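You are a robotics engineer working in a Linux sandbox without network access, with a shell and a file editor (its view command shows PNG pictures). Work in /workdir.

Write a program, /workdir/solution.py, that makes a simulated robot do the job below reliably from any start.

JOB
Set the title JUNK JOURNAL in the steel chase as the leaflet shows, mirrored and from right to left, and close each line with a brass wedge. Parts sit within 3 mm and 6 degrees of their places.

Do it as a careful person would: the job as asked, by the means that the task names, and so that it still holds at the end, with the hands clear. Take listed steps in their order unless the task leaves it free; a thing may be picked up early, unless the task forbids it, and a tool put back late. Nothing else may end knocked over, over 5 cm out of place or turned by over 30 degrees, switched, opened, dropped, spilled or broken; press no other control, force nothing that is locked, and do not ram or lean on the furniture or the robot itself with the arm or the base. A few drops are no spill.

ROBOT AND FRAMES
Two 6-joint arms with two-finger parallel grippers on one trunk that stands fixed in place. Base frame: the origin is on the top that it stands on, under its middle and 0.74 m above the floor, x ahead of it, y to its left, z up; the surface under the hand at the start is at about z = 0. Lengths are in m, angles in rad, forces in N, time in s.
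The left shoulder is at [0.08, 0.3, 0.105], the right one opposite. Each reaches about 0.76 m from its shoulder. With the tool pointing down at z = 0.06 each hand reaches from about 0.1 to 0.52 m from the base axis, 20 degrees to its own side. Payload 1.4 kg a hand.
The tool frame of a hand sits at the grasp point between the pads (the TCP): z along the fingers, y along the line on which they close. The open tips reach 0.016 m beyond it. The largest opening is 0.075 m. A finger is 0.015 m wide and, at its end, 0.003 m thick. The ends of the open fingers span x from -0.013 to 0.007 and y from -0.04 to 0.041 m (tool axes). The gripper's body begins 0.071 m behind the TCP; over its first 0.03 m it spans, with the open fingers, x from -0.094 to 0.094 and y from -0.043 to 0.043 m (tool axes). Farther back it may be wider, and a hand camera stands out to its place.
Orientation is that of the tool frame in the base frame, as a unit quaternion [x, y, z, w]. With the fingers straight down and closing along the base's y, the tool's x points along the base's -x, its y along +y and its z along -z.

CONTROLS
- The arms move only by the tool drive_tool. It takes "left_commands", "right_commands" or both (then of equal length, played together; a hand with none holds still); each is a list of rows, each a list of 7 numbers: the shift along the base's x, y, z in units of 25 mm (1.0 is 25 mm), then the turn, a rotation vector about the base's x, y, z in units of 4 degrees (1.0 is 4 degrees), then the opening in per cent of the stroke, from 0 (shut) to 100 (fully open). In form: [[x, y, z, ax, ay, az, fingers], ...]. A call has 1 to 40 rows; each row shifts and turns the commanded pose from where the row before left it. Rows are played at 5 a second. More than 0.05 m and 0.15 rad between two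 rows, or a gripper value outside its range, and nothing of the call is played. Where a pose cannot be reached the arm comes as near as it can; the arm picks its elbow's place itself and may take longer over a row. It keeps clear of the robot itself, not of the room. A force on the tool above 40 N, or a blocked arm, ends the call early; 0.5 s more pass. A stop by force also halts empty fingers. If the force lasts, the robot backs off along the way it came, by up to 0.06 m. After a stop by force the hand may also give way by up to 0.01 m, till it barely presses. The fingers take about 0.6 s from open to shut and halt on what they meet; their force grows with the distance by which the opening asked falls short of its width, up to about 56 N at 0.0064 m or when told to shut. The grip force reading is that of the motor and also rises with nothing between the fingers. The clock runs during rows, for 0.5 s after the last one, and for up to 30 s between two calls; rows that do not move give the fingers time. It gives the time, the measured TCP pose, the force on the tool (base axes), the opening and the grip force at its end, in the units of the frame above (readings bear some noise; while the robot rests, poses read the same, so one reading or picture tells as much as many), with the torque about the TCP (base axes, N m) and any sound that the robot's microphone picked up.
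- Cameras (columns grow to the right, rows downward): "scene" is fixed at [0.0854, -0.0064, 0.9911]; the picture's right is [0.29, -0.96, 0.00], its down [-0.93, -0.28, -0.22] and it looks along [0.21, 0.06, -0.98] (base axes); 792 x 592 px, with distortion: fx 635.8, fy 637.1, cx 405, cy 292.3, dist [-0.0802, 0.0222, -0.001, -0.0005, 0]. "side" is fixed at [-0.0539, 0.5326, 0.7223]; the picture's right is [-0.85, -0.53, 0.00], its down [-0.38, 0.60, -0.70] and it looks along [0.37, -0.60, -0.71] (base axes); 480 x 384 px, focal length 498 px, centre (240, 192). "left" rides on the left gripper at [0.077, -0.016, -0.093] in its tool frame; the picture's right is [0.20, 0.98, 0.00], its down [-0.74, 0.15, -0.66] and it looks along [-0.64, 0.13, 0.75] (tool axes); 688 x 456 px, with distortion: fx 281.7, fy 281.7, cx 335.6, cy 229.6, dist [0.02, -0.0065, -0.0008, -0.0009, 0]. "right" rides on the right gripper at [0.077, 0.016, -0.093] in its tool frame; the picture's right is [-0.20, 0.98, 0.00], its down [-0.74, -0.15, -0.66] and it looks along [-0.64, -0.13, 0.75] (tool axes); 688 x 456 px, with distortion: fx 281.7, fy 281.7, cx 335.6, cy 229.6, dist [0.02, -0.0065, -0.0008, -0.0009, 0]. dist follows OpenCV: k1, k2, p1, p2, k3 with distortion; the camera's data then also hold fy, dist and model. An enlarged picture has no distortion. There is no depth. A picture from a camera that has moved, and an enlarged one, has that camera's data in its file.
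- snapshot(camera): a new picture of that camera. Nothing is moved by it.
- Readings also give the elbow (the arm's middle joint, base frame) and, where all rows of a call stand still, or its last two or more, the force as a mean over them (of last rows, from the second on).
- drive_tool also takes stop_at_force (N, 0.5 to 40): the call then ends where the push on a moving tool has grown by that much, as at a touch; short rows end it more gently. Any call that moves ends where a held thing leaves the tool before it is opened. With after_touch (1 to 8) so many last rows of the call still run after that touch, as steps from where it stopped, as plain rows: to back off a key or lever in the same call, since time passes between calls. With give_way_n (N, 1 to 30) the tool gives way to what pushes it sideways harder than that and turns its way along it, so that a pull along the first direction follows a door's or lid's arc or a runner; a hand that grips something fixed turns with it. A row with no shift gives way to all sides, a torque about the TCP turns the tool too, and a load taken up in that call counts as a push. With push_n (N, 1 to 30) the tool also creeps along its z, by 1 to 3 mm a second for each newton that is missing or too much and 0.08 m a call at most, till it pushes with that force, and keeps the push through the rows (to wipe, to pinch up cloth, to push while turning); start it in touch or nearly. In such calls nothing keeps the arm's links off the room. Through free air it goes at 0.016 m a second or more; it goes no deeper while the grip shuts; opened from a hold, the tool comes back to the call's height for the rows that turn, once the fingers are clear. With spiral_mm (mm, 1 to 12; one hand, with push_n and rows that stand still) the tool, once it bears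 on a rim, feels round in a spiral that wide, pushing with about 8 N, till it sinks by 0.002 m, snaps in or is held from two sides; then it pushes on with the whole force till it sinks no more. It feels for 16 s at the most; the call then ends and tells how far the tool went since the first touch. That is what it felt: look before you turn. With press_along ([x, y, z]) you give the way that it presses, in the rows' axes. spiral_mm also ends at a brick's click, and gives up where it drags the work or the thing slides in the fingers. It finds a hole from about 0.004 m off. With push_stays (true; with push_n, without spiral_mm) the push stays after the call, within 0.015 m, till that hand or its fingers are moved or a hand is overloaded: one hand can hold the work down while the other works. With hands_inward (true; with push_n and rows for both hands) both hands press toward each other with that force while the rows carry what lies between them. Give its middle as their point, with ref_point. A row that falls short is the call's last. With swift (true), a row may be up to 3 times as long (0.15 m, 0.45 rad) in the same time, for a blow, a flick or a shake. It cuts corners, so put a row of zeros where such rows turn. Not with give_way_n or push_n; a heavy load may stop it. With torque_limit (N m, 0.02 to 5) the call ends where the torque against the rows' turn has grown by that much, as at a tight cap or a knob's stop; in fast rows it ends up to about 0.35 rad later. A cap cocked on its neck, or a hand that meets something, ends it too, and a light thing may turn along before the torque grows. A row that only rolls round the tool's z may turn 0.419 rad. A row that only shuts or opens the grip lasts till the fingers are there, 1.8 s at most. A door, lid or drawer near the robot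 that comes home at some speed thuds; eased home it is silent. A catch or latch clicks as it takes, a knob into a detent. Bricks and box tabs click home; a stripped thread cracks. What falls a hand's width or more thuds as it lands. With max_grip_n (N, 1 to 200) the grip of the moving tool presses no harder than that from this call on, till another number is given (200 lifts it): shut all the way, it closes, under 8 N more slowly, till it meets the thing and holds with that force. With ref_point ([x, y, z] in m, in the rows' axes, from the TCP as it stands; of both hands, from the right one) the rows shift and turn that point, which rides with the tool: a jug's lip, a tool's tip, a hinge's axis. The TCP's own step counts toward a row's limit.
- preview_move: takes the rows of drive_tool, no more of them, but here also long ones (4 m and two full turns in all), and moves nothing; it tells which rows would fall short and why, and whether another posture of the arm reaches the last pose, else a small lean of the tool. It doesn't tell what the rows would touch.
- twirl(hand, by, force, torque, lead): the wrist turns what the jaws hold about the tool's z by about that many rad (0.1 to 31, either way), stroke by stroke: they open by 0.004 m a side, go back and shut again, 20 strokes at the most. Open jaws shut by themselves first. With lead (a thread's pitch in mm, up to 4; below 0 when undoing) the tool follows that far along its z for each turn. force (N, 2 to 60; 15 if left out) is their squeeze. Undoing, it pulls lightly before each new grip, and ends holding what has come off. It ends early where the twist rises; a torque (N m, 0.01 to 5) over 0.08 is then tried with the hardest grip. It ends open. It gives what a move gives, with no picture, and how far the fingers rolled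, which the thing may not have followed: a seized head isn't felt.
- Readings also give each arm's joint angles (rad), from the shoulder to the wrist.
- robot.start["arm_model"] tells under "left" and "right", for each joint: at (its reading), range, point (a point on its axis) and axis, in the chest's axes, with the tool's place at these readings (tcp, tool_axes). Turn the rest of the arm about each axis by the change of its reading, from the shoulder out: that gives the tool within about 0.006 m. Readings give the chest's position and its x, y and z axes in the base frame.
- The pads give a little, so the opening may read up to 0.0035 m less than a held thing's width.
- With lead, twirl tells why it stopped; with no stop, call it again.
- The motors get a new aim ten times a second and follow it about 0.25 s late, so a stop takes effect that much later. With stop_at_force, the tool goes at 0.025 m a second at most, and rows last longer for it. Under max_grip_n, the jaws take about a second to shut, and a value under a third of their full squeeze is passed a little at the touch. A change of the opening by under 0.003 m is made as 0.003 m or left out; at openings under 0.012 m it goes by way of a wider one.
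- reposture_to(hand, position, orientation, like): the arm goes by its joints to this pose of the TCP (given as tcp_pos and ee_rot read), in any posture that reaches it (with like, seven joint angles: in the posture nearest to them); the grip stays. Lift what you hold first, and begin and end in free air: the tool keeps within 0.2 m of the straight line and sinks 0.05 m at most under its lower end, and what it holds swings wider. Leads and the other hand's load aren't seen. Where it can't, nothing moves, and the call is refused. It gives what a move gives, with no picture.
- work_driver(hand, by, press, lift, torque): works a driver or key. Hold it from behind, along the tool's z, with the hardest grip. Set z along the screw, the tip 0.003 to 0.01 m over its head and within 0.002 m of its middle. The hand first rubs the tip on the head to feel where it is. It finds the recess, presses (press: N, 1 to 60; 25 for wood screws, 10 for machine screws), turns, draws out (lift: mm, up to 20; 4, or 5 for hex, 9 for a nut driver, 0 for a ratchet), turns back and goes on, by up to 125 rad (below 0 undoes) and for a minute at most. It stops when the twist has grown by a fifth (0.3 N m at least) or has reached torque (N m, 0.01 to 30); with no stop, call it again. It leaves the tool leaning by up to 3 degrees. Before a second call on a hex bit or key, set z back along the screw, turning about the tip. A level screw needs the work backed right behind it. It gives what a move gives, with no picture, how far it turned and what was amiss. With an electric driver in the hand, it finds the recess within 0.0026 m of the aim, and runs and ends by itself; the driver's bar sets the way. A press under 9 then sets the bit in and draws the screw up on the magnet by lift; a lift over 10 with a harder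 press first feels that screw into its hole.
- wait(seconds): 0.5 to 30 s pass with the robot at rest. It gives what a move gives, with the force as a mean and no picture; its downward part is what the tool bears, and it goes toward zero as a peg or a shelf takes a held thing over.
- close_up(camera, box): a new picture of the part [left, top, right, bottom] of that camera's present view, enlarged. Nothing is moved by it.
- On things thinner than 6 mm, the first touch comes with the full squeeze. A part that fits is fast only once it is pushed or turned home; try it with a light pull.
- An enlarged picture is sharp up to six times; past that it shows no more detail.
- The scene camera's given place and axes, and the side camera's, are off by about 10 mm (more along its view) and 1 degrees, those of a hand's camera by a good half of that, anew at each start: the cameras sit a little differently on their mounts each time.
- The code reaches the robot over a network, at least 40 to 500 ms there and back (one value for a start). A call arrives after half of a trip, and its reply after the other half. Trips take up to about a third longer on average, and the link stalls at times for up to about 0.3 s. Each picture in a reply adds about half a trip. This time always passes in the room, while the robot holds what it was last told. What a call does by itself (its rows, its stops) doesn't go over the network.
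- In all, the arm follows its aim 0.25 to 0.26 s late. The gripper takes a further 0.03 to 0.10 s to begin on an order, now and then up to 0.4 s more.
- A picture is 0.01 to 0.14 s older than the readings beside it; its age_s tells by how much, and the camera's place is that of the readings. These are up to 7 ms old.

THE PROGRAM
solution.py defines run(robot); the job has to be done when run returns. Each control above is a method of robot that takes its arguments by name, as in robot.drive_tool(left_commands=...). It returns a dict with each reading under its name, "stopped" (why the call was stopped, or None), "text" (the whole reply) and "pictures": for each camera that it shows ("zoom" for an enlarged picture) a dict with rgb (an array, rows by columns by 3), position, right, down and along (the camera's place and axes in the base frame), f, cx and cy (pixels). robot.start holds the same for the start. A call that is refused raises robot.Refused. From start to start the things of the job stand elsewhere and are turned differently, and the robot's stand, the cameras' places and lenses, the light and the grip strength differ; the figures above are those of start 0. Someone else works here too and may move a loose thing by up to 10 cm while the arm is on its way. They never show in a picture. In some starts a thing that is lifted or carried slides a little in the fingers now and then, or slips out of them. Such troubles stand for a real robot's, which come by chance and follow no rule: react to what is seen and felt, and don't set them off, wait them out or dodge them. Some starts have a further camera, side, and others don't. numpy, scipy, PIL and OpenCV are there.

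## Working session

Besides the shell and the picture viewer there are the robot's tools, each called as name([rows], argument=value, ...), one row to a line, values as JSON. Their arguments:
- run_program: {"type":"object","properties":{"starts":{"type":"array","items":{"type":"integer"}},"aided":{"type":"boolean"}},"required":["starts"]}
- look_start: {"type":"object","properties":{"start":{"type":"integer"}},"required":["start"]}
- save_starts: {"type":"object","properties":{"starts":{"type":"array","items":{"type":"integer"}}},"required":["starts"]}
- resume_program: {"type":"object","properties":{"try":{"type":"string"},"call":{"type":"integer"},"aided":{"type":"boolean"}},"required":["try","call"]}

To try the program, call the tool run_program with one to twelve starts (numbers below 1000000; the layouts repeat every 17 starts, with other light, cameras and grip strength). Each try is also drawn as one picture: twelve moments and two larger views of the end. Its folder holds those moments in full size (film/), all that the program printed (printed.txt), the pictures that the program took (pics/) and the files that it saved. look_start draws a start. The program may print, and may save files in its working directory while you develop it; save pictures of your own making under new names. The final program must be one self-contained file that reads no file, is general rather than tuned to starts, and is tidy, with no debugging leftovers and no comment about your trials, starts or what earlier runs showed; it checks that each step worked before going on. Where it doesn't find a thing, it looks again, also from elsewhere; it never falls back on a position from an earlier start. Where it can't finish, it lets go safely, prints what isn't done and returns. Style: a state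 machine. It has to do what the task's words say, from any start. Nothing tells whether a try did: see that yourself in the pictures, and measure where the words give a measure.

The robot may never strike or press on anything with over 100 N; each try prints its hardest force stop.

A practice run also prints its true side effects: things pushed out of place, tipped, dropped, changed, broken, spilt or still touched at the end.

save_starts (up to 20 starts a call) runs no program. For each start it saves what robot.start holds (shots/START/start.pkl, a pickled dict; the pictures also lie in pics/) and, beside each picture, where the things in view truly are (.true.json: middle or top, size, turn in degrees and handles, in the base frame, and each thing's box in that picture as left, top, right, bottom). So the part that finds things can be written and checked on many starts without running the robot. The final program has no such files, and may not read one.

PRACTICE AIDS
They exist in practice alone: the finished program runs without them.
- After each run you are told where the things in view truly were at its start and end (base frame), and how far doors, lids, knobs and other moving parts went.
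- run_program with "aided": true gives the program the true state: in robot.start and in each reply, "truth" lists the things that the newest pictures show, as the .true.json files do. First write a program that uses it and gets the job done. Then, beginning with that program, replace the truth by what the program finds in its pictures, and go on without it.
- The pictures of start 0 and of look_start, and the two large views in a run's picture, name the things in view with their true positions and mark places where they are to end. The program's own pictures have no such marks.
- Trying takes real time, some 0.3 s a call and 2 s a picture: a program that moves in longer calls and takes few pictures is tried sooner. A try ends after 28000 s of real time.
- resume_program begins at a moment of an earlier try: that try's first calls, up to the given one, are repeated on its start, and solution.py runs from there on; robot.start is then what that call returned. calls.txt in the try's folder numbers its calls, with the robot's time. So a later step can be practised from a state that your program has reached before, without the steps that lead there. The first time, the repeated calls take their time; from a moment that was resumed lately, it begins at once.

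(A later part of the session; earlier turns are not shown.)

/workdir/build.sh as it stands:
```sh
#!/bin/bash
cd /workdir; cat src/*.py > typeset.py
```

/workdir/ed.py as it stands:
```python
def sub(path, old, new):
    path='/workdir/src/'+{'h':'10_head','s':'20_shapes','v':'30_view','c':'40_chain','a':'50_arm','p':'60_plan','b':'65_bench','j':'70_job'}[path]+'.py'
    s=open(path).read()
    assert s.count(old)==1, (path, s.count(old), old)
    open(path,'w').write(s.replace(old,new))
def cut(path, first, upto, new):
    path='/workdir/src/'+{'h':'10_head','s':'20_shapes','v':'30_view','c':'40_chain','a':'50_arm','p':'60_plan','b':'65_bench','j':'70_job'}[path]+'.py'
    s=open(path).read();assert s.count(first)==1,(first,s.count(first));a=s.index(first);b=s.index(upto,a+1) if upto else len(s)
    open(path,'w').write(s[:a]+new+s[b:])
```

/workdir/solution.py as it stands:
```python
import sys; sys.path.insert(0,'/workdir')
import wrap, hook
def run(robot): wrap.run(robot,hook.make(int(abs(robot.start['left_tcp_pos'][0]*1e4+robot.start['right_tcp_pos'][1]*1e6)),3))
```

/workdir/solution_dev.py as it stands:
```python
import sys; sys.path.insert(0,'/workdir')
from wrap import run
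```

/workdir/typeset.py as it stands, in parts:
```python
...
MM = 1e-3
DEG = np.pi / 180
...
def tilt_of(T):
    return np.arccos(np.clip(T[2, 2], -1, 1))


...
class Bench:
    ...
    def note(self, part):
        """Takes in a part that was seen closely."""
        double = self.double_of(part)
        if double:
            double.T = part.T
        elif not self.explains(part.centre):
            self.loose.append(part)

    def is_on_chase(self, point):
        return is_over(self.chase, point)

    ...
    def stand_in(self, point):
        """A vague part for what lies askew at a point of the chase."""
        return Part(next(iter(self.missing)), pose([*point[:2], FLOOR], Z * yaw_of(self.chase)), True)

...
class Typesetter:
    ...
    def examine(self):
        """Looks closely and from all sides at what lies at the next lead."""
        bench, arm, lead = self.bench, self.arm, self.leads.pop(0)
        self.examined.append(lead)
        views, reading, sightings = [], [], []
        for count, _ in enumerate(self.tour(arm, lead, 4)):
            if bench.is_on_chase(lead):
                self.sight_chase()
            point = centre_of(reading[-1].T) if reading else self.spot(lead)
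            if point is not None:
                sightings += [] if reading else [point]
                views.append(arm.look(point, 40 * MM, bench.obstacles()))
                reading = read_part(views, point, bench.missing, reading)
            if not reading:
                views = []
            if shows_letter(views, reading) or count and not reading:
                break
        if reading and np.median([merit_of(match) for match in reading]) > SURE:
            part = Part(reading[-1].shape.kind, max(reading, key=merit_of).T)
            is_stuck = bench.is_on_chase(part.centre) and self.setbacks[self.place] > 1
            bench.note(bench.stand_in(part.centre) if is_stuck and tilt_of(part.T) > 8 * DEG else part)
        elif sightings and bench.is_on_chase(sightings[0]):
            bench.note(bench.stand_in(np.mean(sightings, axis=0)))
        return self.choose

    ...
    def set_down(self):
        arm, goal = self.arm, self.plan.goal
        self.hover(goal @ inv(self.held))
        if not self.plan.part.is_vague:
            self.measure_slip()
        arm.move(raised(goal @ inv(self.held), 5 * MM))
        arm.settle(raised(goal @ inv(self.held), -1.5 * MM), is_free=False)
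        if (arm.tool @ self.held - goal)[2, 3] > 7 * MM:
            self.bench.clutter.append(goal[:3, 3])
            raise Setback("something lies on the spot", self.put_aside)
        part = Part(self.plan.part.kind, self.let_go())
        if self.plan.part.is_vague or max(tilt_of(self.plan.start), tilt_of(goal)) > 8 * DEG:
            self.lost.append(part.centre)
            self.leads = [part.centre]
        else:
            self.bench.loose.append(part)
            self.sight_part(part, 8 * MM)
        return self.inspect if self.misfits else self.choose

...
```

View /workdir/pics/ov.png

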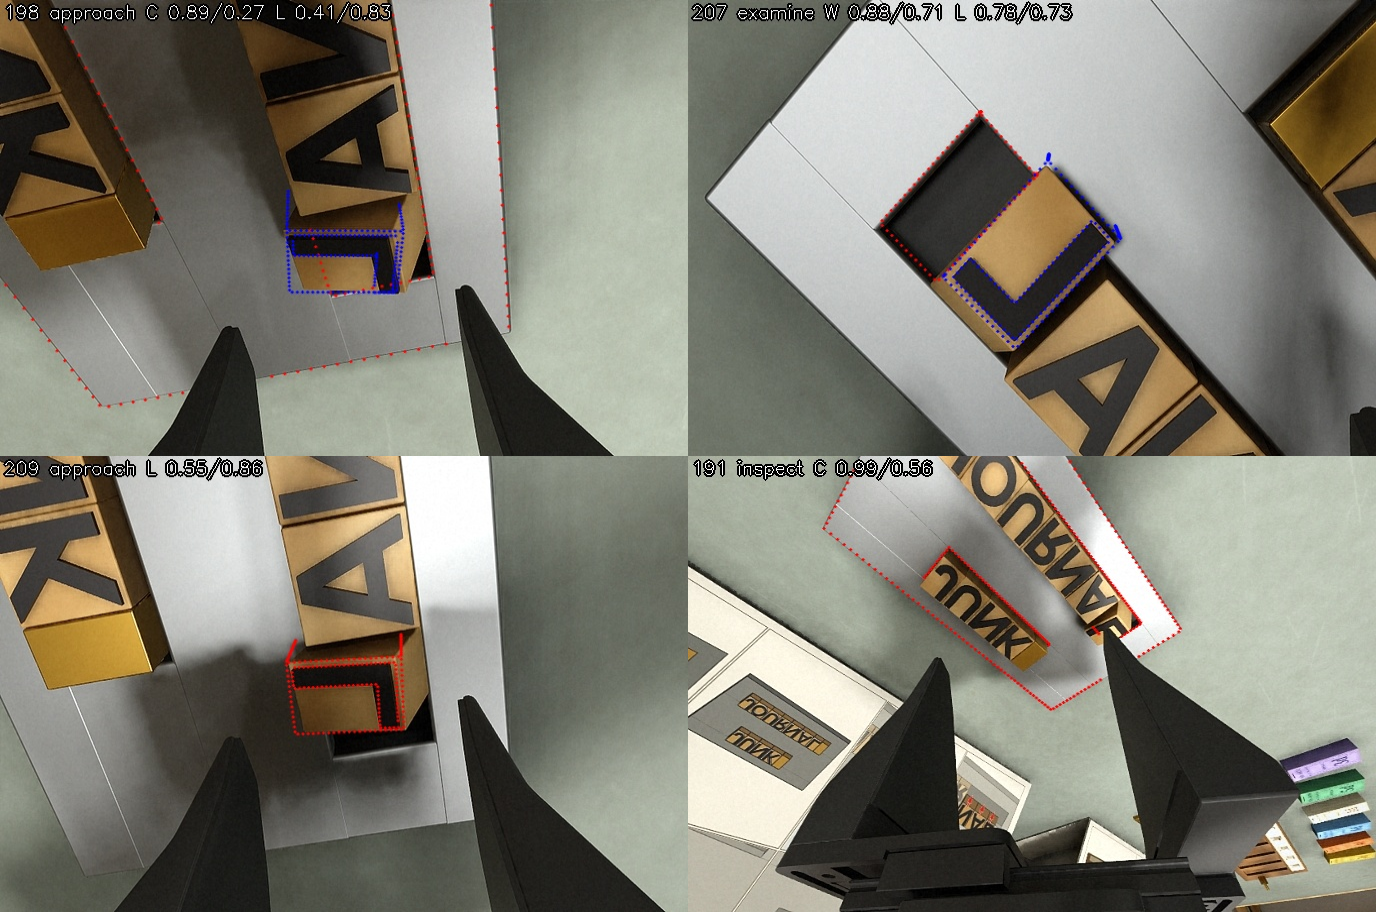

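```bash
cd /workdir && rm -rf src_032 && cp -r src src_032 && python - <<'E'
from ed import *
sub('j','''            is_stuck = bench.is_on_chase(part.centre) and self.setbacks[self.place] > 1
            bench.note(bench.stand_in(part.centre) if is_stuck and tilt_of(part.T) > 8 * DEG else part)
''','''            tries = 1 if tilt_of(part.T) > 8 * DEG else 2
            is_stuck = bench.is_on_chase(part.centre) and self.setbacks[self.place] > tries
            bench.note(bench.stand_in(part.centre) if is_stuck else part)
''')
sub('j','''goal)[2, 3] > 7 * MM:
            self.bench.clutter''','''goal)[2, 3] > 11 * MM:
            self.bench.clutter''')
E
./build.sh && python lint.py; awk 'length>110' typeset.py; grep -E "PRINT|PLAN|LOOSE|== (fish|examine|survey)" runs/032_start152/log.txt | sed -n 1,60p | cut -c1-200
```

```text
unused arg outline eye
undefined set()
  38.5 == survey 0 right cpu 3 call 21
  47.4 LOOSE J0(377,-257,0|163) U0(474,215,0|60) N0(337,-223,0|1) J0(330,156,0|-45) O0(250,-66,0|20) N0(293,-284,0|22) R0(337,293,0|17) K0(232,9,0|161) W0(233,-199,0|12) A0(489,-60,0|52) W0(277,-132,0
  47.4 PLAN J right cost 0.0 final from [ 377.1 -257.5    0.     0.     0.   163.2] hold [  -0.5    0.   -26.2   -0.    -0.  -180. ] open 41
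  92.8 PRINT line_up: test drop
  94.4 == survey 0 right cpu 15 call 58
 102.0 LOOSE N0(337,-223,0|1) U0(474,215,0|60) J0(330,156,0|-45) N0(293,-284,0|22) O0(250,-66,0|20) R0(337,293,0|17) K0(232,9,0|161) A0(489,-60,0|52) W0(233,-199,0|12) W0(277,-132,0|36) L0(206,61,0|-7
 102.0 == examine 0 right cpu 36 call 93
 141.6 LOOSE N0(337,-223,0|1) U0(474,215,0|60) J0(330,156,0|-45) N0(293,-284,0|22) O0(250,-66,0|20) R0(337,293,0|17) K0(232,9,0|161) A0(489,-60,0|52) W0(233,-199,0|12) W0(277,-132,0|36) L0(206,61,0|-7
 141.6 PLAN J right cost 3.7 detour to [ 390.  -183.9    0.     0.     0.   180. ] from [418.7 -46.6  19.   52.7 -44.5 -71.8] hold [ -0.   10.6 -22.7  23.5  23.5 -87.8] open 32
 189.9 == examine 0 right cpu 42 call 120
 195.8 LOOSE N0(337,-223,0|1) U0(474,215,0|60) J0(330,156,0|-45) N0(293,-284,0|22) O0(250,-66,0|20) R0(337,293,0|17) K0(232,9,0|161) A0(489,-60,0|52) W0(233,-199,0|12) W0(277,-132,0|36) L0(206,61,0|-7
 195.8 PLAN J right cost 0.1 final from [ 391.7 -185.5   -0.6   -0.6    0.1 -180. ] hold [  -1.3    0.   -27.1  -15.7   -0.  -179.3] open 41
 257.2 PLAN U right cost 0.1 final from [216.8 101.7   0.   -0.   -0.  -97.2] hold [  -3.1    0.   -27.1  -15.7   -0.  -179.3] open 41
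 288.0 PRINT line_up: test drop
 314.7 PLAN U right cost 0.3 final from [402.2 -32.6   8.    0.   -0.  -94.2] hold [  -1.1    0.   -26.2   -0.    -0.  -180. ] open 41
 327.6 PRINT approach: U isn't where it was seen
 327.6 == survey 1 right cpu 48 call 203
 456.1 LOOSE N0(337,-223,0|1) U0(474,215,0|60) J0(330,156,0|-45) N0(293,-284,0|22) R0(337,293,0|17) O0(250,-66,0|20) W0(233,-199,0|12) L0(206,61,0|-77) K0(232,9,0|161) A0(489,-60,0|52) W0(277,-132,0|3
 456.1 == examine 1 right cpu 132 call 361
 504.2 LOOSE N0(337,-223,0|1) U0(474,215,0|60) J0(330,156,0|-45) N0(293,-284,0|22) R0(337,293,0|17) O0(250,-66,0|20) W0(233,-199,0|12) L0(206,61,0|-77) K0(232,9,0|161) A0(489,-60,0|52) W0(277,-132,0|3
 504.2 PLAN U right cost 3.8 detour to [ 390. -184.    0.    0.    0.  120.] from [406.6 -33.    8.7  -0.3  -0.2 -95.4] hold [  -3.9    0.   -27.4  -31.3   -0.  -177.3] open 58
 504.2 == fish 1 right cpu 137 call 371
 578.0 == survey 1 right cpu 138 call 406
 587.2 LOOSE N0(337,-223,0|1) U0(474,215,0|60) J0(330,156,0|-45) O0(250,-66,0|20) N0(293,-284,0|22) R0(337,293,0|17) L0(206,61,0|-77) W0(233,-199,0|12) K0(232,9,0|161) A0(489,-60,0|52) W0(277,-132,0|3
 587.2 == examine 1 right cpu 157 call 442
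 623.7 LOOSE N0(337,-223,0|1) U0(474,215,0|60) J0(330,156,0|-45) O0(250,-66,0|20) N0(293,-284,0|22) R0(337,293,0|17) L0(206,61,0|-77) W0(233,-199,0|12) K0(232,9,0|161) A0(489,-60,0|52) W0(277,-132,0|3
 623.7 PLAN U right cost 0.4 final from [ 388.1 -181.1   -1.4    0.3    0.2  120. ] hold [  -3.9    0.   -27.4  -31.3   -0.  -177.3] open 41
 677.7 PLAN N right cost 0.1 final from [ 292.8 -283.6    0.    -0.    -0.  -157.3] hold [  -3.2    0.   -27.1  -15.7   -0.  -179.3] open 41
 727.2 PLAN K right cost 0.3 final from [231.6   8.6   0.    0.    0.  161.1] hold [  -3.2    0.   -27.1  -15.7   -0.  -179.3] open 41
 819.4 PLAN W left cost 0.9 final from [ 276.8 -131.7    0.    -0.    -0.  -143.9] hold [   5.6    0.   -27.1   31.3    0.  -177.3] open 41
 921.9 PLAN J left cost 0.4 final from [330.5 155.8   0.    0.    0.  -46. ] hold [  6.4   0.  -27.4   0.  -20.    0. ] open 41
1021.5 PLAN O right cost 0.0 final from [ 250.2  -65.9    0.    -0.    -0.  -160. ] hold [  -1.1    0.   -26.2   -0.    -0.  -180. ] open 41
1051.5 PRINT line_up: test drop
1078.8 PLAN O right cost 0.1 final from [352.4 -61.1   8.    0.   -0.  -97.1] hold [  -3.2    0.   -27.1  -15.7   -0.  -179.3] open 41
1138.4 PRINT inspect: a part doesn't sit in its place
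1138.4 PLAN O right cost 0.1 final from [351.1 -66.9   8.    0.   -0.  -96.7] hold [  -3.2    0.   -27.1  -15.7   -0.  -179.3] open 41
1179.6 PLAN U left cost 0.1 final from [473.7 215.2   0.    0.    0.   60.7] hold [  4.5   0.  -27.1   0.  -10.    0. ] open 41
1236.1 PLAN R left cost 0.1 final from [336.8 292.6   0.    0.    0.   17.5] hold [  5.1   0.  -27.1   0.  -10.    0. ] open 41
1295.2 PLAN N right cost 0.0 final from [ 336.9 -223.1    0.    -0.    -0.  -178.2] hold [  -1.1    0.   -26.2   -0.    -0.  -180. ] open 41
1335.3 PLAN A right cost 3.3 detour to [285.   54.3   0.    0.    0.   60. ] from [488.5 -60.1   0.    0.    0.   52.1] hold [ -0.    1.  -26.6   7.9   7.9 -89.8] open 40
1385.8 PLAN A left cost 0.1 final from [286.3  51.6   4.9   0.3   0.6  60.2] hold [  3.    0.  -26.2   0.    0.    0. ] open 41
1445.0 PLAN L right cost 0.1 final from [205.8  61.2   0.    0.    0.  -77. ] hold [  -1.9    0.   -27.1  -15.7   -0.  -179.3] open 41
1497.0 PLAN W right cost 0.5 final from [ 232.9 -199.1    0.    -0.    -0.  -167.5] hold [  -0.3    0.   -27.1  -15.7   -0.  -179.3] open 41
1523.2 PRINT carry: test drop
1553.5 == survey 12 right cpu 203 call 941
1563.0 LOOSE  missing {'W': 1} leads [[417.0, 365.0], [477.0, 370.0], [212.0, -495.0]]
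1563.0 == examine 12 right cpu 222 call 976
1622.0 LOOSE W2(327,-98,30|62) missing {} leads [[318.0, -115.0], [420.0, -22.0], [200.0, -22.0]]
1622.0 PLAN W right cost 8.0 detour to [244.6 -94.9  12.7  29.6 110.4 110.4] from [ 327.2  -98.7   30.1  -19.8 -103.7  -88.2] hold [  -8.6   13.5  -10.8  -37.9  104.1 -104.1] open 38
1667.3 == examine 12 right cpu 233 call 1014
1705.8 LOOSE W2(244,-96,12|-27) missing {} leads []
1724.1 PLAN W left cost 4.4 detour to [244.5 -96.    4.3 -15.7  15.7 -89. ] from [244.5 -96.   11.9 -87.9  22.4 -21.7] hold [ -0.  -14.2 -17.8 -46.7  46.7  80.9] open 30
1768.0 == examine 12 right cpu 259 call 1053
1809.9 LOOSE W0(243,-93,-5|90) missing {} leads []
1821.5 PLAN W left cost 0.4 final from [242.8 -93.3  -4.9  -1.2   0.4 -89.4] hold [  7.4   0.  -27.4   0.  -20.    0. ] open 41
1835.8 PRINT approach: W isn't where it was seen
1835.8 == survey 12 left cpu 270 call 1080
1846.4 LOOSE  missing {'W': 1} leads [[197.0, -140.0], [417.0, 365.0], [477.0, 370.0]]
1846.4 == examine 12 right cpu 295 call 1119
1894.8 LOOSE  missing {'W': 1} leads [[197.0, -140.0], [200.0, -22.0], [200.0, -242.0]]
```

```bash
cd /workdir && cp solution_dev.py solution.py && cat > chk.py <<'E'
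"""dev: checks a try's true end state against the job's measures"""
import sys,re,glob,os
print(os.listdir(glob.glob('/workdir/runs/032_start133')[0]))
E
python chk.py; cat runs/032_start133/printed.txt | tail -5; ls runs/032_start133/film | head -20
```

```text
['log.txt', 'film', 'calls.txt', 'solution.py', 'ov', 'printed.txt', 'pics', 'film.png']
approach: L isn't where it was seen
test drop over W
line_up: test drop
Both lines are set and wedged.
robot time 1144 cpu 122 pics 298 calls 728
00_0s.png
01_52s.png
02_86s.png
03_140s.png
04_200s.png
05_327s.png
06_458s.png
07_638s.png
08_753s.png
09_863s.png
10_976s.png
11_1144s.png
```

run_program(starts=[162,163,164,165,166,167,168,169,170,171,172,173], aided=true)

```text
start 162: the program ran to its end; ended at 768 s after 458 calls; force stops 0; side effects: none; picture: runs/033_start162/film.png
truly, at the start (base frame, m): type chase middle [0.381, -0.413, 0.008], turned -88.0 degrees; letter j block middle [0.292, -0.636, 0.012], turned 50.0 degrees; letter u block middle [0.363, -0.565, 0.012], turned -89.0 degrees; letter n block middle [0.488, -0.582, 0.012], turned -55.0 degrees; letter k block middle [0.317, -0.234, 0.012], turned 16.0 degrees; brass wedge middle [0.212, -0.634, 0.011], turned -47.0 degrees; letter j block middle [0.278, -0.152, 0.012], turned -15.0 degrees; letter o block middle [0.3, -0.707, 0.012], turned -101.0 degrees; letter u block middle [0.494, -0.414, 0.012], turned -123.0 degrees; letter r block middle [0.501, -0.299, 0.012], turned 167.0 degrees; letter n block middle [0.205, -0.522, 0.012], turned -108.0 degrees; letter a block middle [0.256, -0.403, 0.012], turned -64.0 degrees; letter l block middle [0.467, -0.184, 0.012], turned -16.0 degrees; brass wedge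 middle [0.156, -0.585, 0.011], turned 59.0 degrees; ticket rack middle [0.377, 0.13, 0.023], turned -90.0 degrees; keeper bar middle [0.48, 0.13, 0.011], turned -88.0 degrees
truly, at the end (base frame, m): type chase middle [0.381, -0.413, 0.008], turned -88.0 degrees; letter j block middle [0.413, -0.451, 0.019], turned -88.0 degrees; letter u block middle [0.412, -0.433, 0.019], turned -88.0 degrees; letter n block middle [0.351, -0.405, 0.019], turned -88.0 degrees; letter k block middle [0.41, -0.391, 0.019], turned -88.0 degrees; brass wedge middle [0.409, -0.374, 0.018], turned 92.0 degrees; letter j block middle [0.353, -0.485, 0.019], turned -88.0 degrees; letter o block middle [0.353, -0.465, 0.019], turned -88.0 degrees; letter u block middle [0.352, -0.444, 0.019], turned -88.0 degrees; letter r block middle [0.351, -0.425, 0.019], turned -88.0 degrees; letter n block middle [0.411, -0.413, 0.019], turned 92.0 degrees; letter a block middle [0.35, -0.381, 0.019], turned -89.0 degrees; letter l block middle [0.349, -0.36, 0.019], turned -88.0 degrees; brass wedge middle [0.348, -0.344, 0.018], turned -88.0 degrees; marbled section middle [0.05, -0.924, 0.013], turned -89.0 degrees; moth section middle [0.19, -0.924, 0.013], turned -91.0 degrees
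lower: the part doesn't enter the slot
Both lines are set and wedged.
robot time 768 cpu 84 pics 171 calls 458

start 163: the program ran to its end; ended at 1127 s after 633 calls; force stops 0; side effects: none; picture: runs/033_start163/film.png
truly, at the start (base frame, m): type chase middle [0.366, 0.0, 0.008], turned -88.0 degrees; letter j block middle [0.172, -0.135, 0.012], turned -11.0 degrees; letter u block middle [0.467, 0.201, 0.012], turned 121.0 degrees; letter n block middle [0.491, -0.007, 0.012], turned -179.0 degrees; letter k block middle [0.501, -0.232, 0.012], turned 98.0 degrees; brass wedge middle [0.307, -0.171, 0.011], turned 7.0 degrees; letter j block middle [0.218, 0.086, 0.012], turned 87.0 degrees; letter o block middle [0.22, -0.101, 0.012], turned -168.0 degrees; letter u block middle [0.213, -0.041, 0.012], turned 74.0 degrees; letter r block middle [0.132, 0.165, 0.012], turned -77.0 degrees; letter n block middle [0.249, 0.034, 0.012], turned 92.0 degrees; letter a block middle [0.352, -0.177, 0.012], turned 111.0 degrees; letter l block middle [0.397, 0.235, 0.012], turned 143.0 degrees; brass wedge middle [0.399, -0.156, 0.011], turned 98.0 degrees; purple ticket pack middle [0.257, 0.345, 0.007], turned -87.0 degrees; green ticket pack middle [0.257, 0.419, 0.007], turned -94.0 degrees
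truly, at the end (base frame, m): type chase middle [0.366, 0.0, 0.008], turned -88.0 degrees; letter j block middle [0.398, -0.038, 0.019], turned -88.0 degrees; letter u block middle [0.337, -0.031, 0.019], turned -88.0 degrees; letter n block middle [0.336, 0.008, 0.019], turned 92.0 degrees; letter k block middle [0.395, 0.022, 0.019], turned -87.0 degrees; brass wedge middle [0.333, 0.07, 0.018], turned 92.0 degrees; letter j block middle [0.339, -0.072, 0.019], turned -87.0 degrees; letter o block middle [0.338, -0.053, 0.019], turned -87.0 degrees; letter u block middle [0.397, -0.02, 0.019], turned -87.0 degrees; letter r block middle [0.336, -0.012, 0.019], turned -88.0 degrees; letter n block middle [0.396, 0.0, 0.019], turned 93.0 degrees; letter a block middle [0.335, 0.032, 0.019], turned -88.0 degrees; letter l block middle [0.333, 0.053, 0.019], turned -88.0 degrees; brass wedge middle [0.394, 0.039, 0.018], turned 92.0 degrees; marbled section middle [0.05, -0.524, 0.013], turned -89.0 degrees; music section middle [0.05, -0.612, 0.013], turned -89.0 degrees
inspect: a part doesn't sit in its place
inspect: a part doesn't sit in its place
Both lines are set and wedged.
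robot time 1127 cpu 104 pics 210 calls 633

start 164: the program ran to its end; ended at 747 s after 429 calls; force stops 0; side effects: none; picture: runs/033_start164/film.png
truly, at the start (base frame, m): type chase middle [0.387, -0.312, 0.008], turned -87.0 degrees; letter j block middle [0.246, -0.602, 0.012], turned -96.0 degrees; letter u block middle [0.362, -0.481, 0.012], turned 140.0 degrees; letter n block middle [0.42, -0.489, 0.012], turned 92.0 degrees; letter k block middle [0.5, -0.308, 0.012], turned -100.0 degrees; brass wedge middle [0.163, -0.386, 0.011], turned 180.0 degrees; letter j block middle [0.233, -0.16, 0.012], turned 94.0 degrees; letter o block middle [0.239, -0.547, 0.012], turned 125.0 degrees; letter u block middle [0.254, -0.376, 0.012], turned -177.0 degrees; letter r block middle [0.393, -0.125, 0.012], turned 149.0 degrees; letter n block middle [0.265, -0.696, 0.012], turned 15.0 degrees; letter a block middle [0.283, -0.437, 0.012], turned -35.0 degrees; letter l block middle [0.441, -0.532, 0.012], turned 18.0 degrees; brass wedge middle [0.236, -0.493, 0.011], turned 116.0 degrees; ticket rack middle [0.377, 0.23, 0.023], turned -90.0 degrees; keeper bar middle [0.48, 0.23, 0.011], turned -88.0 degrees
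truly, at the end (base frame, m): type chase middle [0.387, -0.312, 0.008], turned -87.0 degrees; letter j block middle [0.36, -0.384, 0.019], turned -87.0 degrees; letter u block middle [0.358, -0.343, 0.019], turned -88.0 degrees; letter n block middle [0.418, -0.311, 0.019], turned 93.0 degrees; letter k block middle [0.417, -0.29, 0.019], turned -87.0 degrees; brass wedge middle [0.354, -0.243, 0.018], turned -86.0 degrees; letter j block middle [0.419, -0.35, 0.019], turned -87.0 degrees; letter o block middle [0.359, -0.365, 0.019], turned 92.0 degrees; letter u block middle [0.419, -0.332, 0.019], turned -87.0 degrees; letter r block middle [0.358, -0.324, 0.019], turned -88.0 degrees; letter n block middle [0.357, -0.304, 0.019], turned -88.0 degrees; letter a block middle [0.356, -0.281, 0.019], turned -88.0 degrees; letter l block middle [0.355, -0.26, 0.019], turned -88.0 degrees; brass wedge middle [0.416, -0.272, 0.018], turned -88.0 degrees; marbled section middle [0.05, -0.824, 0.013], turned -89.0 degrees; moth section middle [0.19, -0.824, 0.013], turned -91.0 degrees
lower: the part doesn't enter the slot
lower: the part doesn't enter the slot
Both lines are set and wedged.
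robot time 747 cpu 67 pics 146 calls 429

start 165: the program ran to its end; ended at 1763 s after 1044 calls; force stops 0; side effects: none; picture: runs/033_start165/film.png
truly, at the start (base frame, m): type chase middle [0.353, 0.062, 0.008], turned -77.0 degrees; letter j block middle [0.328, -0.294, 0.012], turned -43.0 degrees; letter u block middle [0.171, 0.213, 0.012], turned 74.0 degrees; letter n block middle [0.454, -0.255, 0.012], turned -174.0 degrees; letter k block middle [0.463, -0.162, 0.012], turned 47.0 degrees; brass wedge middle [0.082, -0.146, 0.011], turned -38.0 degrees; letter j block middle [0.31, 0.237, 0.012], turned 167.0 degrees; letter o block middle [0.49, -0.02, 0.012], turned 164.0 degrees; letter u block middle [0.487, 0.093, 0.012], turned 77.0 degrees; letter r block middle [0.244, 0.249, 0.012], turned 75.0 degrees; letter n block middle [0.499, -0.079, 0.012], turned -123.0 degrees; letter a block middle [0.378, -0.199, 0.012], turned 145.0 degrees; letter l block middle [0.506, 0.249, 0.012], turned -75.0 degrees; brass wedge middle [0.267, -0.195, 0.011], turned -121.0 degrees; purple ticket pack middle [0.257, 0.395, 0.007], turned -87.0 degrees; green ticket pack middle [0.257, 0.469, 0.007], turned -94.0 degrees
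truly, at the end (base frame, m): type chase middle [0.353, 0.062, 0.008], turned -77.0 degrees; letter j block middle [0.34, -0.014, 0.019], turned -77.0 degrees; letter u block middle [0.33, 0.026, 0.019], turned -77.0 degrees; letter n block middle [0.322, 0.064, 0.019], turned -77.0 degrees; letter k block middle [0.377, 0.09, 0.019], turned -77.0 degrees; brass wedge middle [0.373, 0.108, 0.018], turned -77.0 degrees; letter j block middle [0.391, 0.031, 0.019], turned -77.0 degrees; letter o block middle [0.335, 0.005, 0.019], turned 103.0 degrees; letter u block middle [0.387, 0.048, 0.019], turned -77.0 degrees; letter r block middle [0.326, 0.044, 0.019], turned -77.0 degrees; letter n block middle [0.383, 0.068, 0.019], turned -77.0 degrees; letter a block middle [0.316, 0.087, 0.019], turned -77.0 degrees; letter l block middle [0.312, 0.107, 0.019], turned -77.0 degrees; brass wedge middle [0.308, 0.123, 0.018], turned -77.0 degrees; music section middle [0.05, -0.562, 0.013], turned -89.0 degrees; page rest middle [0.12, -0.562, 0.006], turned -90.0 degrees
carry: stopped in row 7 (left hand): the held thing left the tool; the commanded pose is now the measured one
line_up: the part doesn't come in line with the slot
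lower: the part doesn't enter the slot
lower: the part doesn't enter the slot
set_down: stopped in row 5 (left hand): the held thing left the tool; the commanded pose is now the measured one
line_up: the part doesn't come in line with the slot
lower: the part doesn't enter the slot
Both lines are set and wedged.
robot time 1762 cpu 304 pics 435 calls 1044

start 166: the program ran to its end; ended at 961 s after 499 calls; force stops 0; side effects: none; picture: runs/033_start166/film.png
truly, at the start (base frame, m): type chase middle [0.389, -0.005, 0.008], turned 1.0 degrees; letter j block middle [0.337, -0.097, 0.012], turned -110.0 degrees; letter u block middle [0.257, 0.198, 0.012], turned -135.0 degrees; letter n block middle [0.29, -0.33, 0.012], turned -140.0 degrees; letter k block middle [0.337, 0.221, 0.012], turned -10.0 degrees; brass wedge middle [0.402, -0.379, 0.011], turned -115.0 degrees; letter j block middle [0.166, 0.041, 0.012], turned 155.0 degrees; letter o block middle [0.354, -0.214, 0.012], turned -158.0 degrees; letter u block middle [0.308, 0.151, 0.012], turned -87.0 degrees; letter r block middle [0.364, 0.1, 0.012], turned -124.0 degrees; letter n block middle [0.233, -0.088, 0.012], turned 155.0 degrees; letter a block middle [0.145, -0.1, 0.012], turned -132.0 degrees; letter l block middle [0.29, -0.141, 0.012], turned -15.0 degrees; brass wedge middle [0.445, -0.139, 0.011], turned -112.0 degrees; purple ticket pack middle [0.257, 0.295, 0.007], turned -87.0 degrees; green ticket pack middle [0.257, 0.369, 0.007], turned -94.0 degrees
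truly, at the end (base frame, m): type chase middle [0.389, -0.005, 0.008], turned 1.0 degrees; letter j block middle [0.428, 0.026, 0.019], turned 1.0 degrees; letter u block middle [0.42, -0.034, 0.019], turned 1.0 degrees; letter n block middle [0.381, -0.035, 0.019], turned -179.0 degrees; letter k block middle [0.367, 0.025, 0.019], turned 1.0 degrees; brass wedge middle [0.349, 0.024, 0.018], turned -179.0 degrees; letter j block middle [0.461, -0.033, 0.019], turned 1.0 degrees; letter o block middle [0.441, -0.034, 0.019], turned -179.0 degrees; letter u block middle [0.409, 0.026, 0.019], turned 0.0 degrees; letter r block middle [0.401, -0.034, 0.019], turned 1.0 degrees; letter n block middle [0.389, 0.026, 0.019], turned -179.0 degrees; letter a block middle [0.357, -0.035, 0.019], turned 1.0 degrees; letter l block middle [0.336, -0.035, 0.019], turned 1.0 degrees; brass wedge middle [0.318, -0.036, 0.018], turned -179.0 degrees; marbled section middle [0.05, -0.574, 0.013], turned -89.0 degrees; moth section middle [0.19, -0.574, 0.013], turned -91.0 degrees
Both lines are set and wedged.
robot time 960 cpu 80 pics 175 calls 499

start 167: the program ran to its end; ended at 919 s after 570 calls; force stops 0; side effects: none; picture: runs/033_start167/film.png
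truly, at the start (base frame, m): type chase middle [0.38, -0.331, 0.008], turned -87.0 degrees; letter j block middle [0.239, -0.5, 0.012], turned 6.0 degrees; letter u block middle [0.488, -0.342, 0.012], turned -178.0 degrees; letter n block middle [0.346, -0.557, 0.012], turned 82.0 degrees; letter k block middle [0.215, -0.158, 0.012], turned -174.0 degrees; brass wedge middle [0.277, -0.54, 0.011], turned -29.0 degrees; letter j block middle [0.496, -0.237, 0.012], turned 137.0 degrees; letter o block middle [0.46, -0.126, 0.012], turned -3.0 degrees; letter u block middle [0.106, -0.12, 0.012], turned -124.0 degrees; letter r block middle [0.245, -0.232, 0.012], turned 81.0 degrees; letter n block middle [0.155, -0.481, 0.012], turned -80.0 degrees; letter a block middle [0.262, -0.356, 0.012], turned 68.0 degrees; letter l block middle [0.196, -0.057, 0.012], turned -157.0 degrees; brass wedge middle [0.22, -0.439, 0.011], turned -179.0 degrees; ticket rack middle [0.377, 0.23, 0.023], turned -90.0 degrees; keeper bar middle [0.48, 0.23, 0.011], turned -88.0 degrees
truly, at the end (base frame, m): type chase middle [0.38, -0.331, 0.008], turned -87.0 degrees; letter j block middle [0.354, -0.403, 0.019], turned -87.0 degrees; letter u block middle [0.351, -0.362, 0.019], turned -87.0 degrees; letter n block middle [0.41, -0.33, 0.019], turned -87.0 degrees; letter k block middle [0.409, -0.308, 0.019], turned -87.0 degrees; brass wedge middle [0.346, -0.262, 0.018], turned 92.0 degrees; letter j block middle [0.412, -0.368, 0.019], turned -87.0 degrees; letter o block middle [0.352, -0.383, 0.019], turned -87.0 degrees; letter u block middle [0.411, -0.35, 0.019], turned -87.0 degrees; letter r block middle [0.35, -0.343, 0.019], turned -87.0 degrees; letter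 n block middle [0.349, -0.323, 0.019], turned 93.0 degrees; letter a block middle [0.348, -0.3, 0.019], turned -87.0 degrees; letter l block middle [0.347, -0.278, 0.019], turned -88.0 degrees; brass wedge middle [0.408, -0.289, 0.018], turned -87.0 degrees; orange ticket pack middle [0.257, 0.341, 0.007], turned -83.0 degrees; marbled section middle [0.05, -0.824, 0.013], turned -89.0 degrees
approach: K isn't where it was seen
lower: the part doesn't enter the slot
grasp: U isn't where it was seen
carry: stopped in row 16 (right hand): the held thing left the tool; the commanded pose is now the measured one
Both lines are set and wedged.
robot time 919 cpu 121 pics 231 calls 570

start 168: the program ran to its end; ended at 913 s after 499 calls; force stops 0; side effects: none; picture: runs/033_start168/film.png
truly, at the start (base frame, m): type chase middle [0.383, 0.0, 0.008], turned -92.0 degrees; letter j block middle [0.412, -0.265, 0.012], turned 71.0 degrees; letter u block middle [0.242, 0.134, 0.012], turned 167.0 degrees; letter n block middle [0.231, -0.047, 0.012], turned 22.0 degrees; letter k block middle [0.298, 0.143, 0.012], turned -57.0 degrees; brass wedge middle [0.192, -0.18, 0.011], turned -49.0 degrees; letter j block middle [0.396, 0.169, 0.012], turned 132.0 degrees; letter o block middle [0.191, 0.046, 0.012], turned -164.0 degrees; letter u block middle [0.459, 0.253, 0.012], turned 14.0 degrees; letter r block middle [0.38, 0.233, 0.012], turned -24.0 degrees; letter n block middle [0.498, -0.037, 0.012], turned 57.0 degrees; letter a block middle [0.203, -0.099, 0.012], turned 81.0 degrees; letter l block middle [0.49, -0.125, 0.012], turned 147.0 degrees; brass wedge middle [0.279, -0.184, 0.011], turned 73.0 degrees; purple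 ticket pack middle [0.257, 0.395, 0.007], turned -87.0 degrees; green ticket pack middle [0.257, 0.469, 0.007], turned -94.0 degrees
truly, at the end (base frame, m): type chase middle [0.383, 0.0, 0.008], turned -92.0 degrees; letter j block middle [0.412, -0.04, 0.019], turned -92.0 degrees; letter u block middle [0.352, -0.029, 0.019], turned -92.0 degrees; letter n block middle [0.413, -0.001, 0.019], turned 88.0 degrees; letter k block middle [0.414, 0.02, 0.019], turned -92.0 degrees; brass wedge middle [0.415, 0.038, 0.018], turned -93.0 degrees; letter j block middle [0.35, -0.07, 0.019], turned -92.0 degrees; letter o block middle [0.351, -0.05, 0.019], turned -92.0 degrees; letter u block middle [0.413, -0.022, 0.019], turned -92.0 degrees; letter r block middle [0.352, -0.01, 0.019], turned -92.0 degrees; letter n block middle [0.354, 0.011, 0.019], turned 88.0 degrees; letter a block middle [0.355, 0.034, 0.019], turned -92.0 degrees; letter l block middle [0.355, 0.055, 0.019], turned -92.0 degrees; brass wedge middle [0.355, 0.071, 0.018], turned 88.0 degrees; music section middle [0.05, -0.562, 0.013], turned -89.0 degrees; page rest middle [0.12, -0.562, 0.006], turned -90.0 degrees
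Both lines are set and wedged.
robot time 913 cpu 86 pics 170 calls 499

start 169: the program ran to its end; ended at 928 s after 506 calls; force stops 0; side effects: none; picture: runs/033_start169/film.png
truly, at the start (base frame, m): type chase middle [0.394, -0.02, 0.008], turned -96.0 degrees; letter j block middle [0.389, -0.263, 0.012], turned 162.0 degrees; letter u block middle [0.233, 0.096, 0.012], turned -98.0 degrees; letter n block middle [0.35, -0.229, 0.012], turned 1.0 degrees; letter k block middle [0.247, 0.003, 0.012], turned 161.0 degrees; brass wedge middle [0.291, -0.138, 0.011], turned 36.0 degrees; letter j block middle [0.347, 0.148, 0.012], turned -47.0 degrees; letter o block middle [0.266, -0.073, 0.012], turned -161.0 degrees; letter u block middle [0.49, 0.206, 0.012], turned 60.0 degrees; letter r block middle [0.355, 0.284, 0.012], turned 17.0 degrees; letter n block middle [0.307, -0.291, 0.012], turned -158.0 degrees; letter a block middle [0.504, -0.069, 0.012], turned 52.0 degrees; letter l block middle [0.222, 0.055, 0.012], turned -77.0 degrees; brass wedge middle [0.247, -0.205, 0.011], turned 12.0 degrees; purple ticket pack middle [0.257, 0.345, 0.007], turned -87.0 degrees; green ticket pack middle [0.257, 0.419, 0.007], turned -94.0 degrees
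truly, at the end (base frame, m): type chase middle [0.394, -0.02, 0.008], turned -96.0 degrees; letter j block middle [0.419, -0.062, 0.019], turned -96.0 degrees; letter u block middle [0.421, -0.044, 0.019], turned -96.0 degrees; letter n block middle [0.364, -0.007, 0.019], turned 84.0 degrees; letter k block middle [0.426, -0.003, 0.019], turned -96.0 degrees; brass wedge middle [0.427, 0.015, 0.018], turned 84.0 degrees; letter j block middle [0.356, -0.087, 0.019], turned -96.0 degrees; letter o block middle [0.358, -0.068, 0.019], turned -96.0 degrees; letter u block middle [0.36, -0.046, 0.019], turned -96.0 degrees; letter r block middle [0.362, -0.027, 0.019], turned -96.0 degrees; letter n block middle [0.423, -0.024, 0.019], turned -96.0 degrees; letter a block middle [0.368, 0.016, 0.019], turned -96.0 degrees; letter l block middle [0.37, 0.037, 0.019], turned -97.0 degrees; brass wedge middle [0.371, 0.053, 0.018], turned 84.0 degrees; marbled section middle [0.05, -0.524, 0.013], turned -89.0 degrees; music section middle [0.05, -0.612, 0.013], turned -89.0 degrees
Both lines are set and wedged.
robot time 928 cpu 93 pics 189 calls 506

start 170: the program ran to its end; ended at 1165 s after 543 calls; force stops 0; side effects: none; picture: runs/033_start170/film.png
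truly, at the start (base frame, m): type chase middle [0.361, 0.056, 0.008], turned 1.0 degrees; letter j block middle [0.373, -0.313, 0.012], turned -57.0 degrees; letter u block middle [0.355, 0.183, 0.012], turned -147.0 degrees; letter n block middle [0.397, -0.059, 0.012], turned -43.0 degrees; letter k block middle [0.31, 0.289, 0.012], turned -47.0 degrees; brass wedge middle [0.179, -0.142, 0.011], turned 94.0 degrees; letter j block middle [0.21, 0.116, 0.012], turned 79.0 degrees; letter o block middle [0.373, -0.217, 0.012], turned 9.0 degrees; letter u block middle [0.203, -0.023, 0.012], turned 81.0 degrees; letter r block middle [0.261, 0.28, 0.012], turned 139.0 degrees; letter n block middle [0.503, 0.004, 0.012], turned 144.0 degrees; letter a block middle [0.455, -0.064, 0.012], turned 63.0 degrees; letter l block middle [0.488, -0.143, 0.012], turned 89.0 degrees; brass wedge middle [0.269, -0.196, 0.011], turned -58.0 degrees; purple ticket pack middle [0.257, 0.345, 0.007], turned -87.0 degrees; green ticket pack middle [0.257, 0.419, 0.007], turned -94.0 degrees
truly, at the end (base frame, m): type chase middle [0.361, 0.056, 0.008], turned 1.0 degrees; letter j block middle [0.4, 0.087, 0.019], turned 1.0 degrees; letter u block middle [0.392, 0.026, 0.019], turned 1.0 degrees; letter n block middle [0.36, 0.086, 0.019], turned 1.0 degrees; letter k block middle [0.338, 0.085, 0.019], turned 1.0 degrees; brass wedge middle [0.293, 0.025, 0.018], turned -179.0 degrees; letter j block middle [0.432, 0.027, 0.019], turned 1.0 degrees; letter o block middle [0.413, 0.027, 0.019], turned 1.0 degrees; letter u block middle [0.381, 0.086, 0.019], turned 2.0 degrees; letter r block middle [0.373, 0.026, 0.019], turned 1.0 degrees; letter n block middle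 [0.352, 0.026, 0.019], turned -179.0 degrees; letter a block middle [0.329, 0.025, 0.019], turned 1.0 degrees; letter l block middle [0.308, 0.025, 0.019], turned 1.0 degrees; brass wedge middle [0.321, 0.085, 0.018], turned 2.0 degrees; marbled section middle [0.05, -0.524, 0.013], turned -89.0 degrees; music section middle [0.05, -0.612, 0.013], turned -89.0 degrees
Both lines are set and wedged.
robot time 1165 cpu 94 pics 190 calls 543

start 171: the program ran to its end; ended at 1000 s after 555 calls; force stops 0; side effects: none; picture: runs/033_start171/film.png
truly, at the start (base frame, m): type chase middle [0.401, 0.037, 0.008], turned 172.0 degrees; letter j block middle [0.183, 0.096, 0.012], turned -50.0 degrees; letter u block middle [0.22, 0.244, 0.012], turned 68.0 degrees; letter n block middle [0.19, -0.157, 0.012], turned -13.0 degrees; letter k block middle [0.437, 0.269, 0.012], turned 79.0 degrees; brass wedge middle [0.376, -0.217, 0.011], turned 25.0 degrees; letter j block middle [0.294, 0.174, 0.012], turned -176.0 degrees; letter o block middle [0.308, -0.159, 0.012], turned 127.0 degrees; letter u block middle [0.429, 0.176, 0.012], turned 74.0 degrees; letter r block middle [0.297, 0.267, 0.012], turned 66.0 degrees; letter n block middle [0.476, 0.166, 0.012], turned -163.0 degrees; letter a block middle [0.399, -0.147, 0.012], turned -18.0 degrees; letter l block middle [0.187, 0.012, 0.012], turned 114.0 degrees; brass wedge middle [0.286, -0.269, 0.011], turned 64.0 degrees; purple ticket pack middle [0.257, 0.395, 0.007], turned -87.0 degrees; green ticket pack middle [0.257, 0.469, 0.007], turned -94.0 degrees
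truly, at the end (base frame, m): type chase middle [0.401, 0.037, 0.008], turned 172.0 degrees; letter j block middle [0.335, 0.076, 0.019], turned 172.0 degrees; letter u block middle [0.376, 0.071, 0.019], turned 172.0 degrees; letter n block middle [0.397, 0.007, 0.019], turned -8.0 degrees; letter k block middle [0.418, 0.005, 0.019], turned 172.0 degrees; brass wedge middle [0.436, 0.002, 0.018], turned -8.0 degrees; letter j block middle [0.358, 0.012, 0.019], turned 172.0 degrees; letter o block middle [0.355, 0.074, 0.019], turned 172.0 degrees; letter u block middle [0.376, 0.01, 0.019], turned 172.0 degrees; letter r block middle [0.395, 0.069, 0.019], turned 172.0 degrees; letter n block middle [0.415, 0.066, 0.019], turned 172.0 degrees; letter a block middle [0.438, 0.062, 0.019], turned 172.0 degrees; letter l block middle [0.458, 0.06, 0.019], turned 172.0 degrees; brass wedge middle [0.474, 0.057, 0.018], turned -8.0 degrees; music section middle [0.05, -0.562, 0.013], turned -89.0 degrees; page rest middle [0.12, -0.562, 0.006], turned -90.0 degrees
approach: O isn't where it was seen
Both lines are set and wedged.
robot time 1000 cpu 111 pics 203 calls 555

start 172: the program ran to its end; ended at 661 s after 394 calls; force stops 0; side effects: none; picture: runs/033_start172/film.png
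truly, at the start (base frame, m): type chase middle [0.378, -0.223, 0.008], turned -89.0 degrees; letter j block middle [0.277, -0.26, 0.012], turned -45.0 degrees; letter u block middle [0.234, -0.176, 0.012], turned -39.0 degrees; letter n block middle [0.434, -0.491, 0.012], turned 15.0 degrees; letter k block middle [0.492, -0.256, 0.012], turned -56.0 degrees; brass wedge middle [0.259, -0.471, 0.011], turned 136.0 degrees; letter j block middle [0.148, 0.053, 0.012], turned -94.0 degrees; letter o block middle [0.335, -0.449, 0.012], turned -59.0 degrees; letter u block middle [0.204, -0.421, 0.012], turned 120.0 degrees; letter r block middle [0.155, -0.101, 0.012], turned -46.0 degrees; letter n block middle [0.476, -0.327, 0.012], turned 169.0 degrees; letter a block middle [0.451, -0.432, 0.012], turned -145.0 degrees; letter l block middle [0.473, -0.203, 0.012], turned 54.0 degrees; brass wedge middle [0.305, -0.369, 0.011], turned 24.0 degrees; ticket rack middle [0.377, 0.33, 0.023], turned -90.0 degrees; keeper bar middle [0.48, 0.33, 0.011], turned -88.0 degrees
truly, at the end (base frame, m): type chase middle [0.378, -0.223, 0.008], turned -89.0 degrees; letter j block middle [0.35, -0.295, 0.019], turned -89.0 degrees; letter u block middle [0.408, -0.244, 0.019], turned -89.0 degrees; letter n block middle [0.408, -0.223, 0.019], turned 91.0 degrees; letter k block middle [0.408, -0.202, 0.019], turned -89.0 degrees; brass wedge middle [0.346, -0.154, 0.018], turned -89.0 degrees; letter j block middle [0.409, -0.262, 0.019], turned -89.0 degrees; letter o block middle [0.349, -0.275, 0.019], turned -89.0 degrees; letter u block middle [0.348, -0.254, 0.019], turned -89.0 degrees; letter r block middle [0.348, -0.235, 0.019], turned -89.0 degrees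; letter n block middle [0.347, -0.214, 0.019], turned 91.0 degrees; letter a block middle [0.347, -0.191, 0.019], turned -89.0 degrees; letter l block middle [0.346, -0.17, 0.019], turned -89.0 degrees; brass wedge middle [0.407, -0.183, 0.018], turned 91.0 degrees; marbled section middle [0.05, -0.724, 0.013], turned -89.0 degrees; moth section middle [0.19, -0.724, 0.013], turned -91.0 degrees
Both lines are set and wedged.
robot time 661 cpu 64 pics 134 calls 394

start 173: the program ran to its end; ended at 933 s after 545 calls; force stops 0; side effects: none; picture: runs/033_start173/film.png
truly, at the start (base frame, m): type chase middle [0.353, -0.095, 0.008], turned -91.0 degrees; letter j block middle [0.34, 0.071, 0.012], turned 49.0 degrees; letter u block middle [0.368, -0.25, 0.012], turned 128.0 degrees; letter n block middle [0.39, -0.305, 0.012], turned 42.0 degrees; letter k block middle [0.477, -0.084, 0.012], turned 111.0 degrees; brass wedge middle [0.266, -0.387, 0.011], turned 153.0 degrees; letter j block middle [0.556, 0.072, 0.012], turned 72.0 degrees; letter o block middle [0.475, -0.333, 0.012], turned 75.0 degrees; letter u block middle [0.295, 0.146, 0.012], turned -121.0 degrees; letter r block middle [0.177, -0.065, 0.012], turned -33.0 degrees; letter n block middle [0.476, -0.269, 0.012], turned -178.0 degrees; letter a block middle [0.488, -0.13, 0.012], turned -14.0 degrees; letter l block middle [0.178, -0.117, 0.012], turned 89.0 degrees; brass wedge middle [0.238, -0.164, 0.011], turned -53.0 degrees; ticket rack middle [0.377, 0.43, 0.023], turned -90.0 degrees; green ticket pack middle [0.257, 0.319, 0.007], turned -94.0 degrees
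truly, at the end (base frame, m): type chase middle [0.353, -0.095, 0.008], turned -91.0 degrees; letter j block middle [0.382, -0.135, 0.019], turned -91.0 degrees; letter u block middle [0.382, -0.117, 0.019], turned -92.0 degrees; letter n block middle [0.383, -0.096, 0.019], turned 88.0 degrees; letter k block middle [0.384, -0.075, 0.019], turned -92.0 degrees; brass wedge middle [0.325, -0.024, 0.018], turned -92.0 degrees; letter j block middle [0.322, -0.165, 0.019], turned -91.0 degrees; letter o block middle [0.322, -0.145, 0.019], turned 89.0 degrees; letter u block middle [0.323, -0.124, 0.019], turned -92.0 degrees; letter r block middle [0.323, -0.105, 0.019], turned -92.0 degrees; letter n block middle [0.324, -0.085, 0.019], turned -92.0 degrees; letter a block middle [0.324, -0.062, 0.019], turned -92.0 degrees; letter l block middle [0.325, -0.041, 0.019], turned -92.0 degrees; brass wedge middle [0.384, -0.056, 0.018], turned -92.0 degrees; marbled section middle [0.05, -0.624, 0.013], turned -89.0 degrees; moth section middle [0.19, -0.624, 0.013], turned -91.0 degrees
Both lines are set and wedged.
robot time 933 cpu 92 pics 179 calls 545
```

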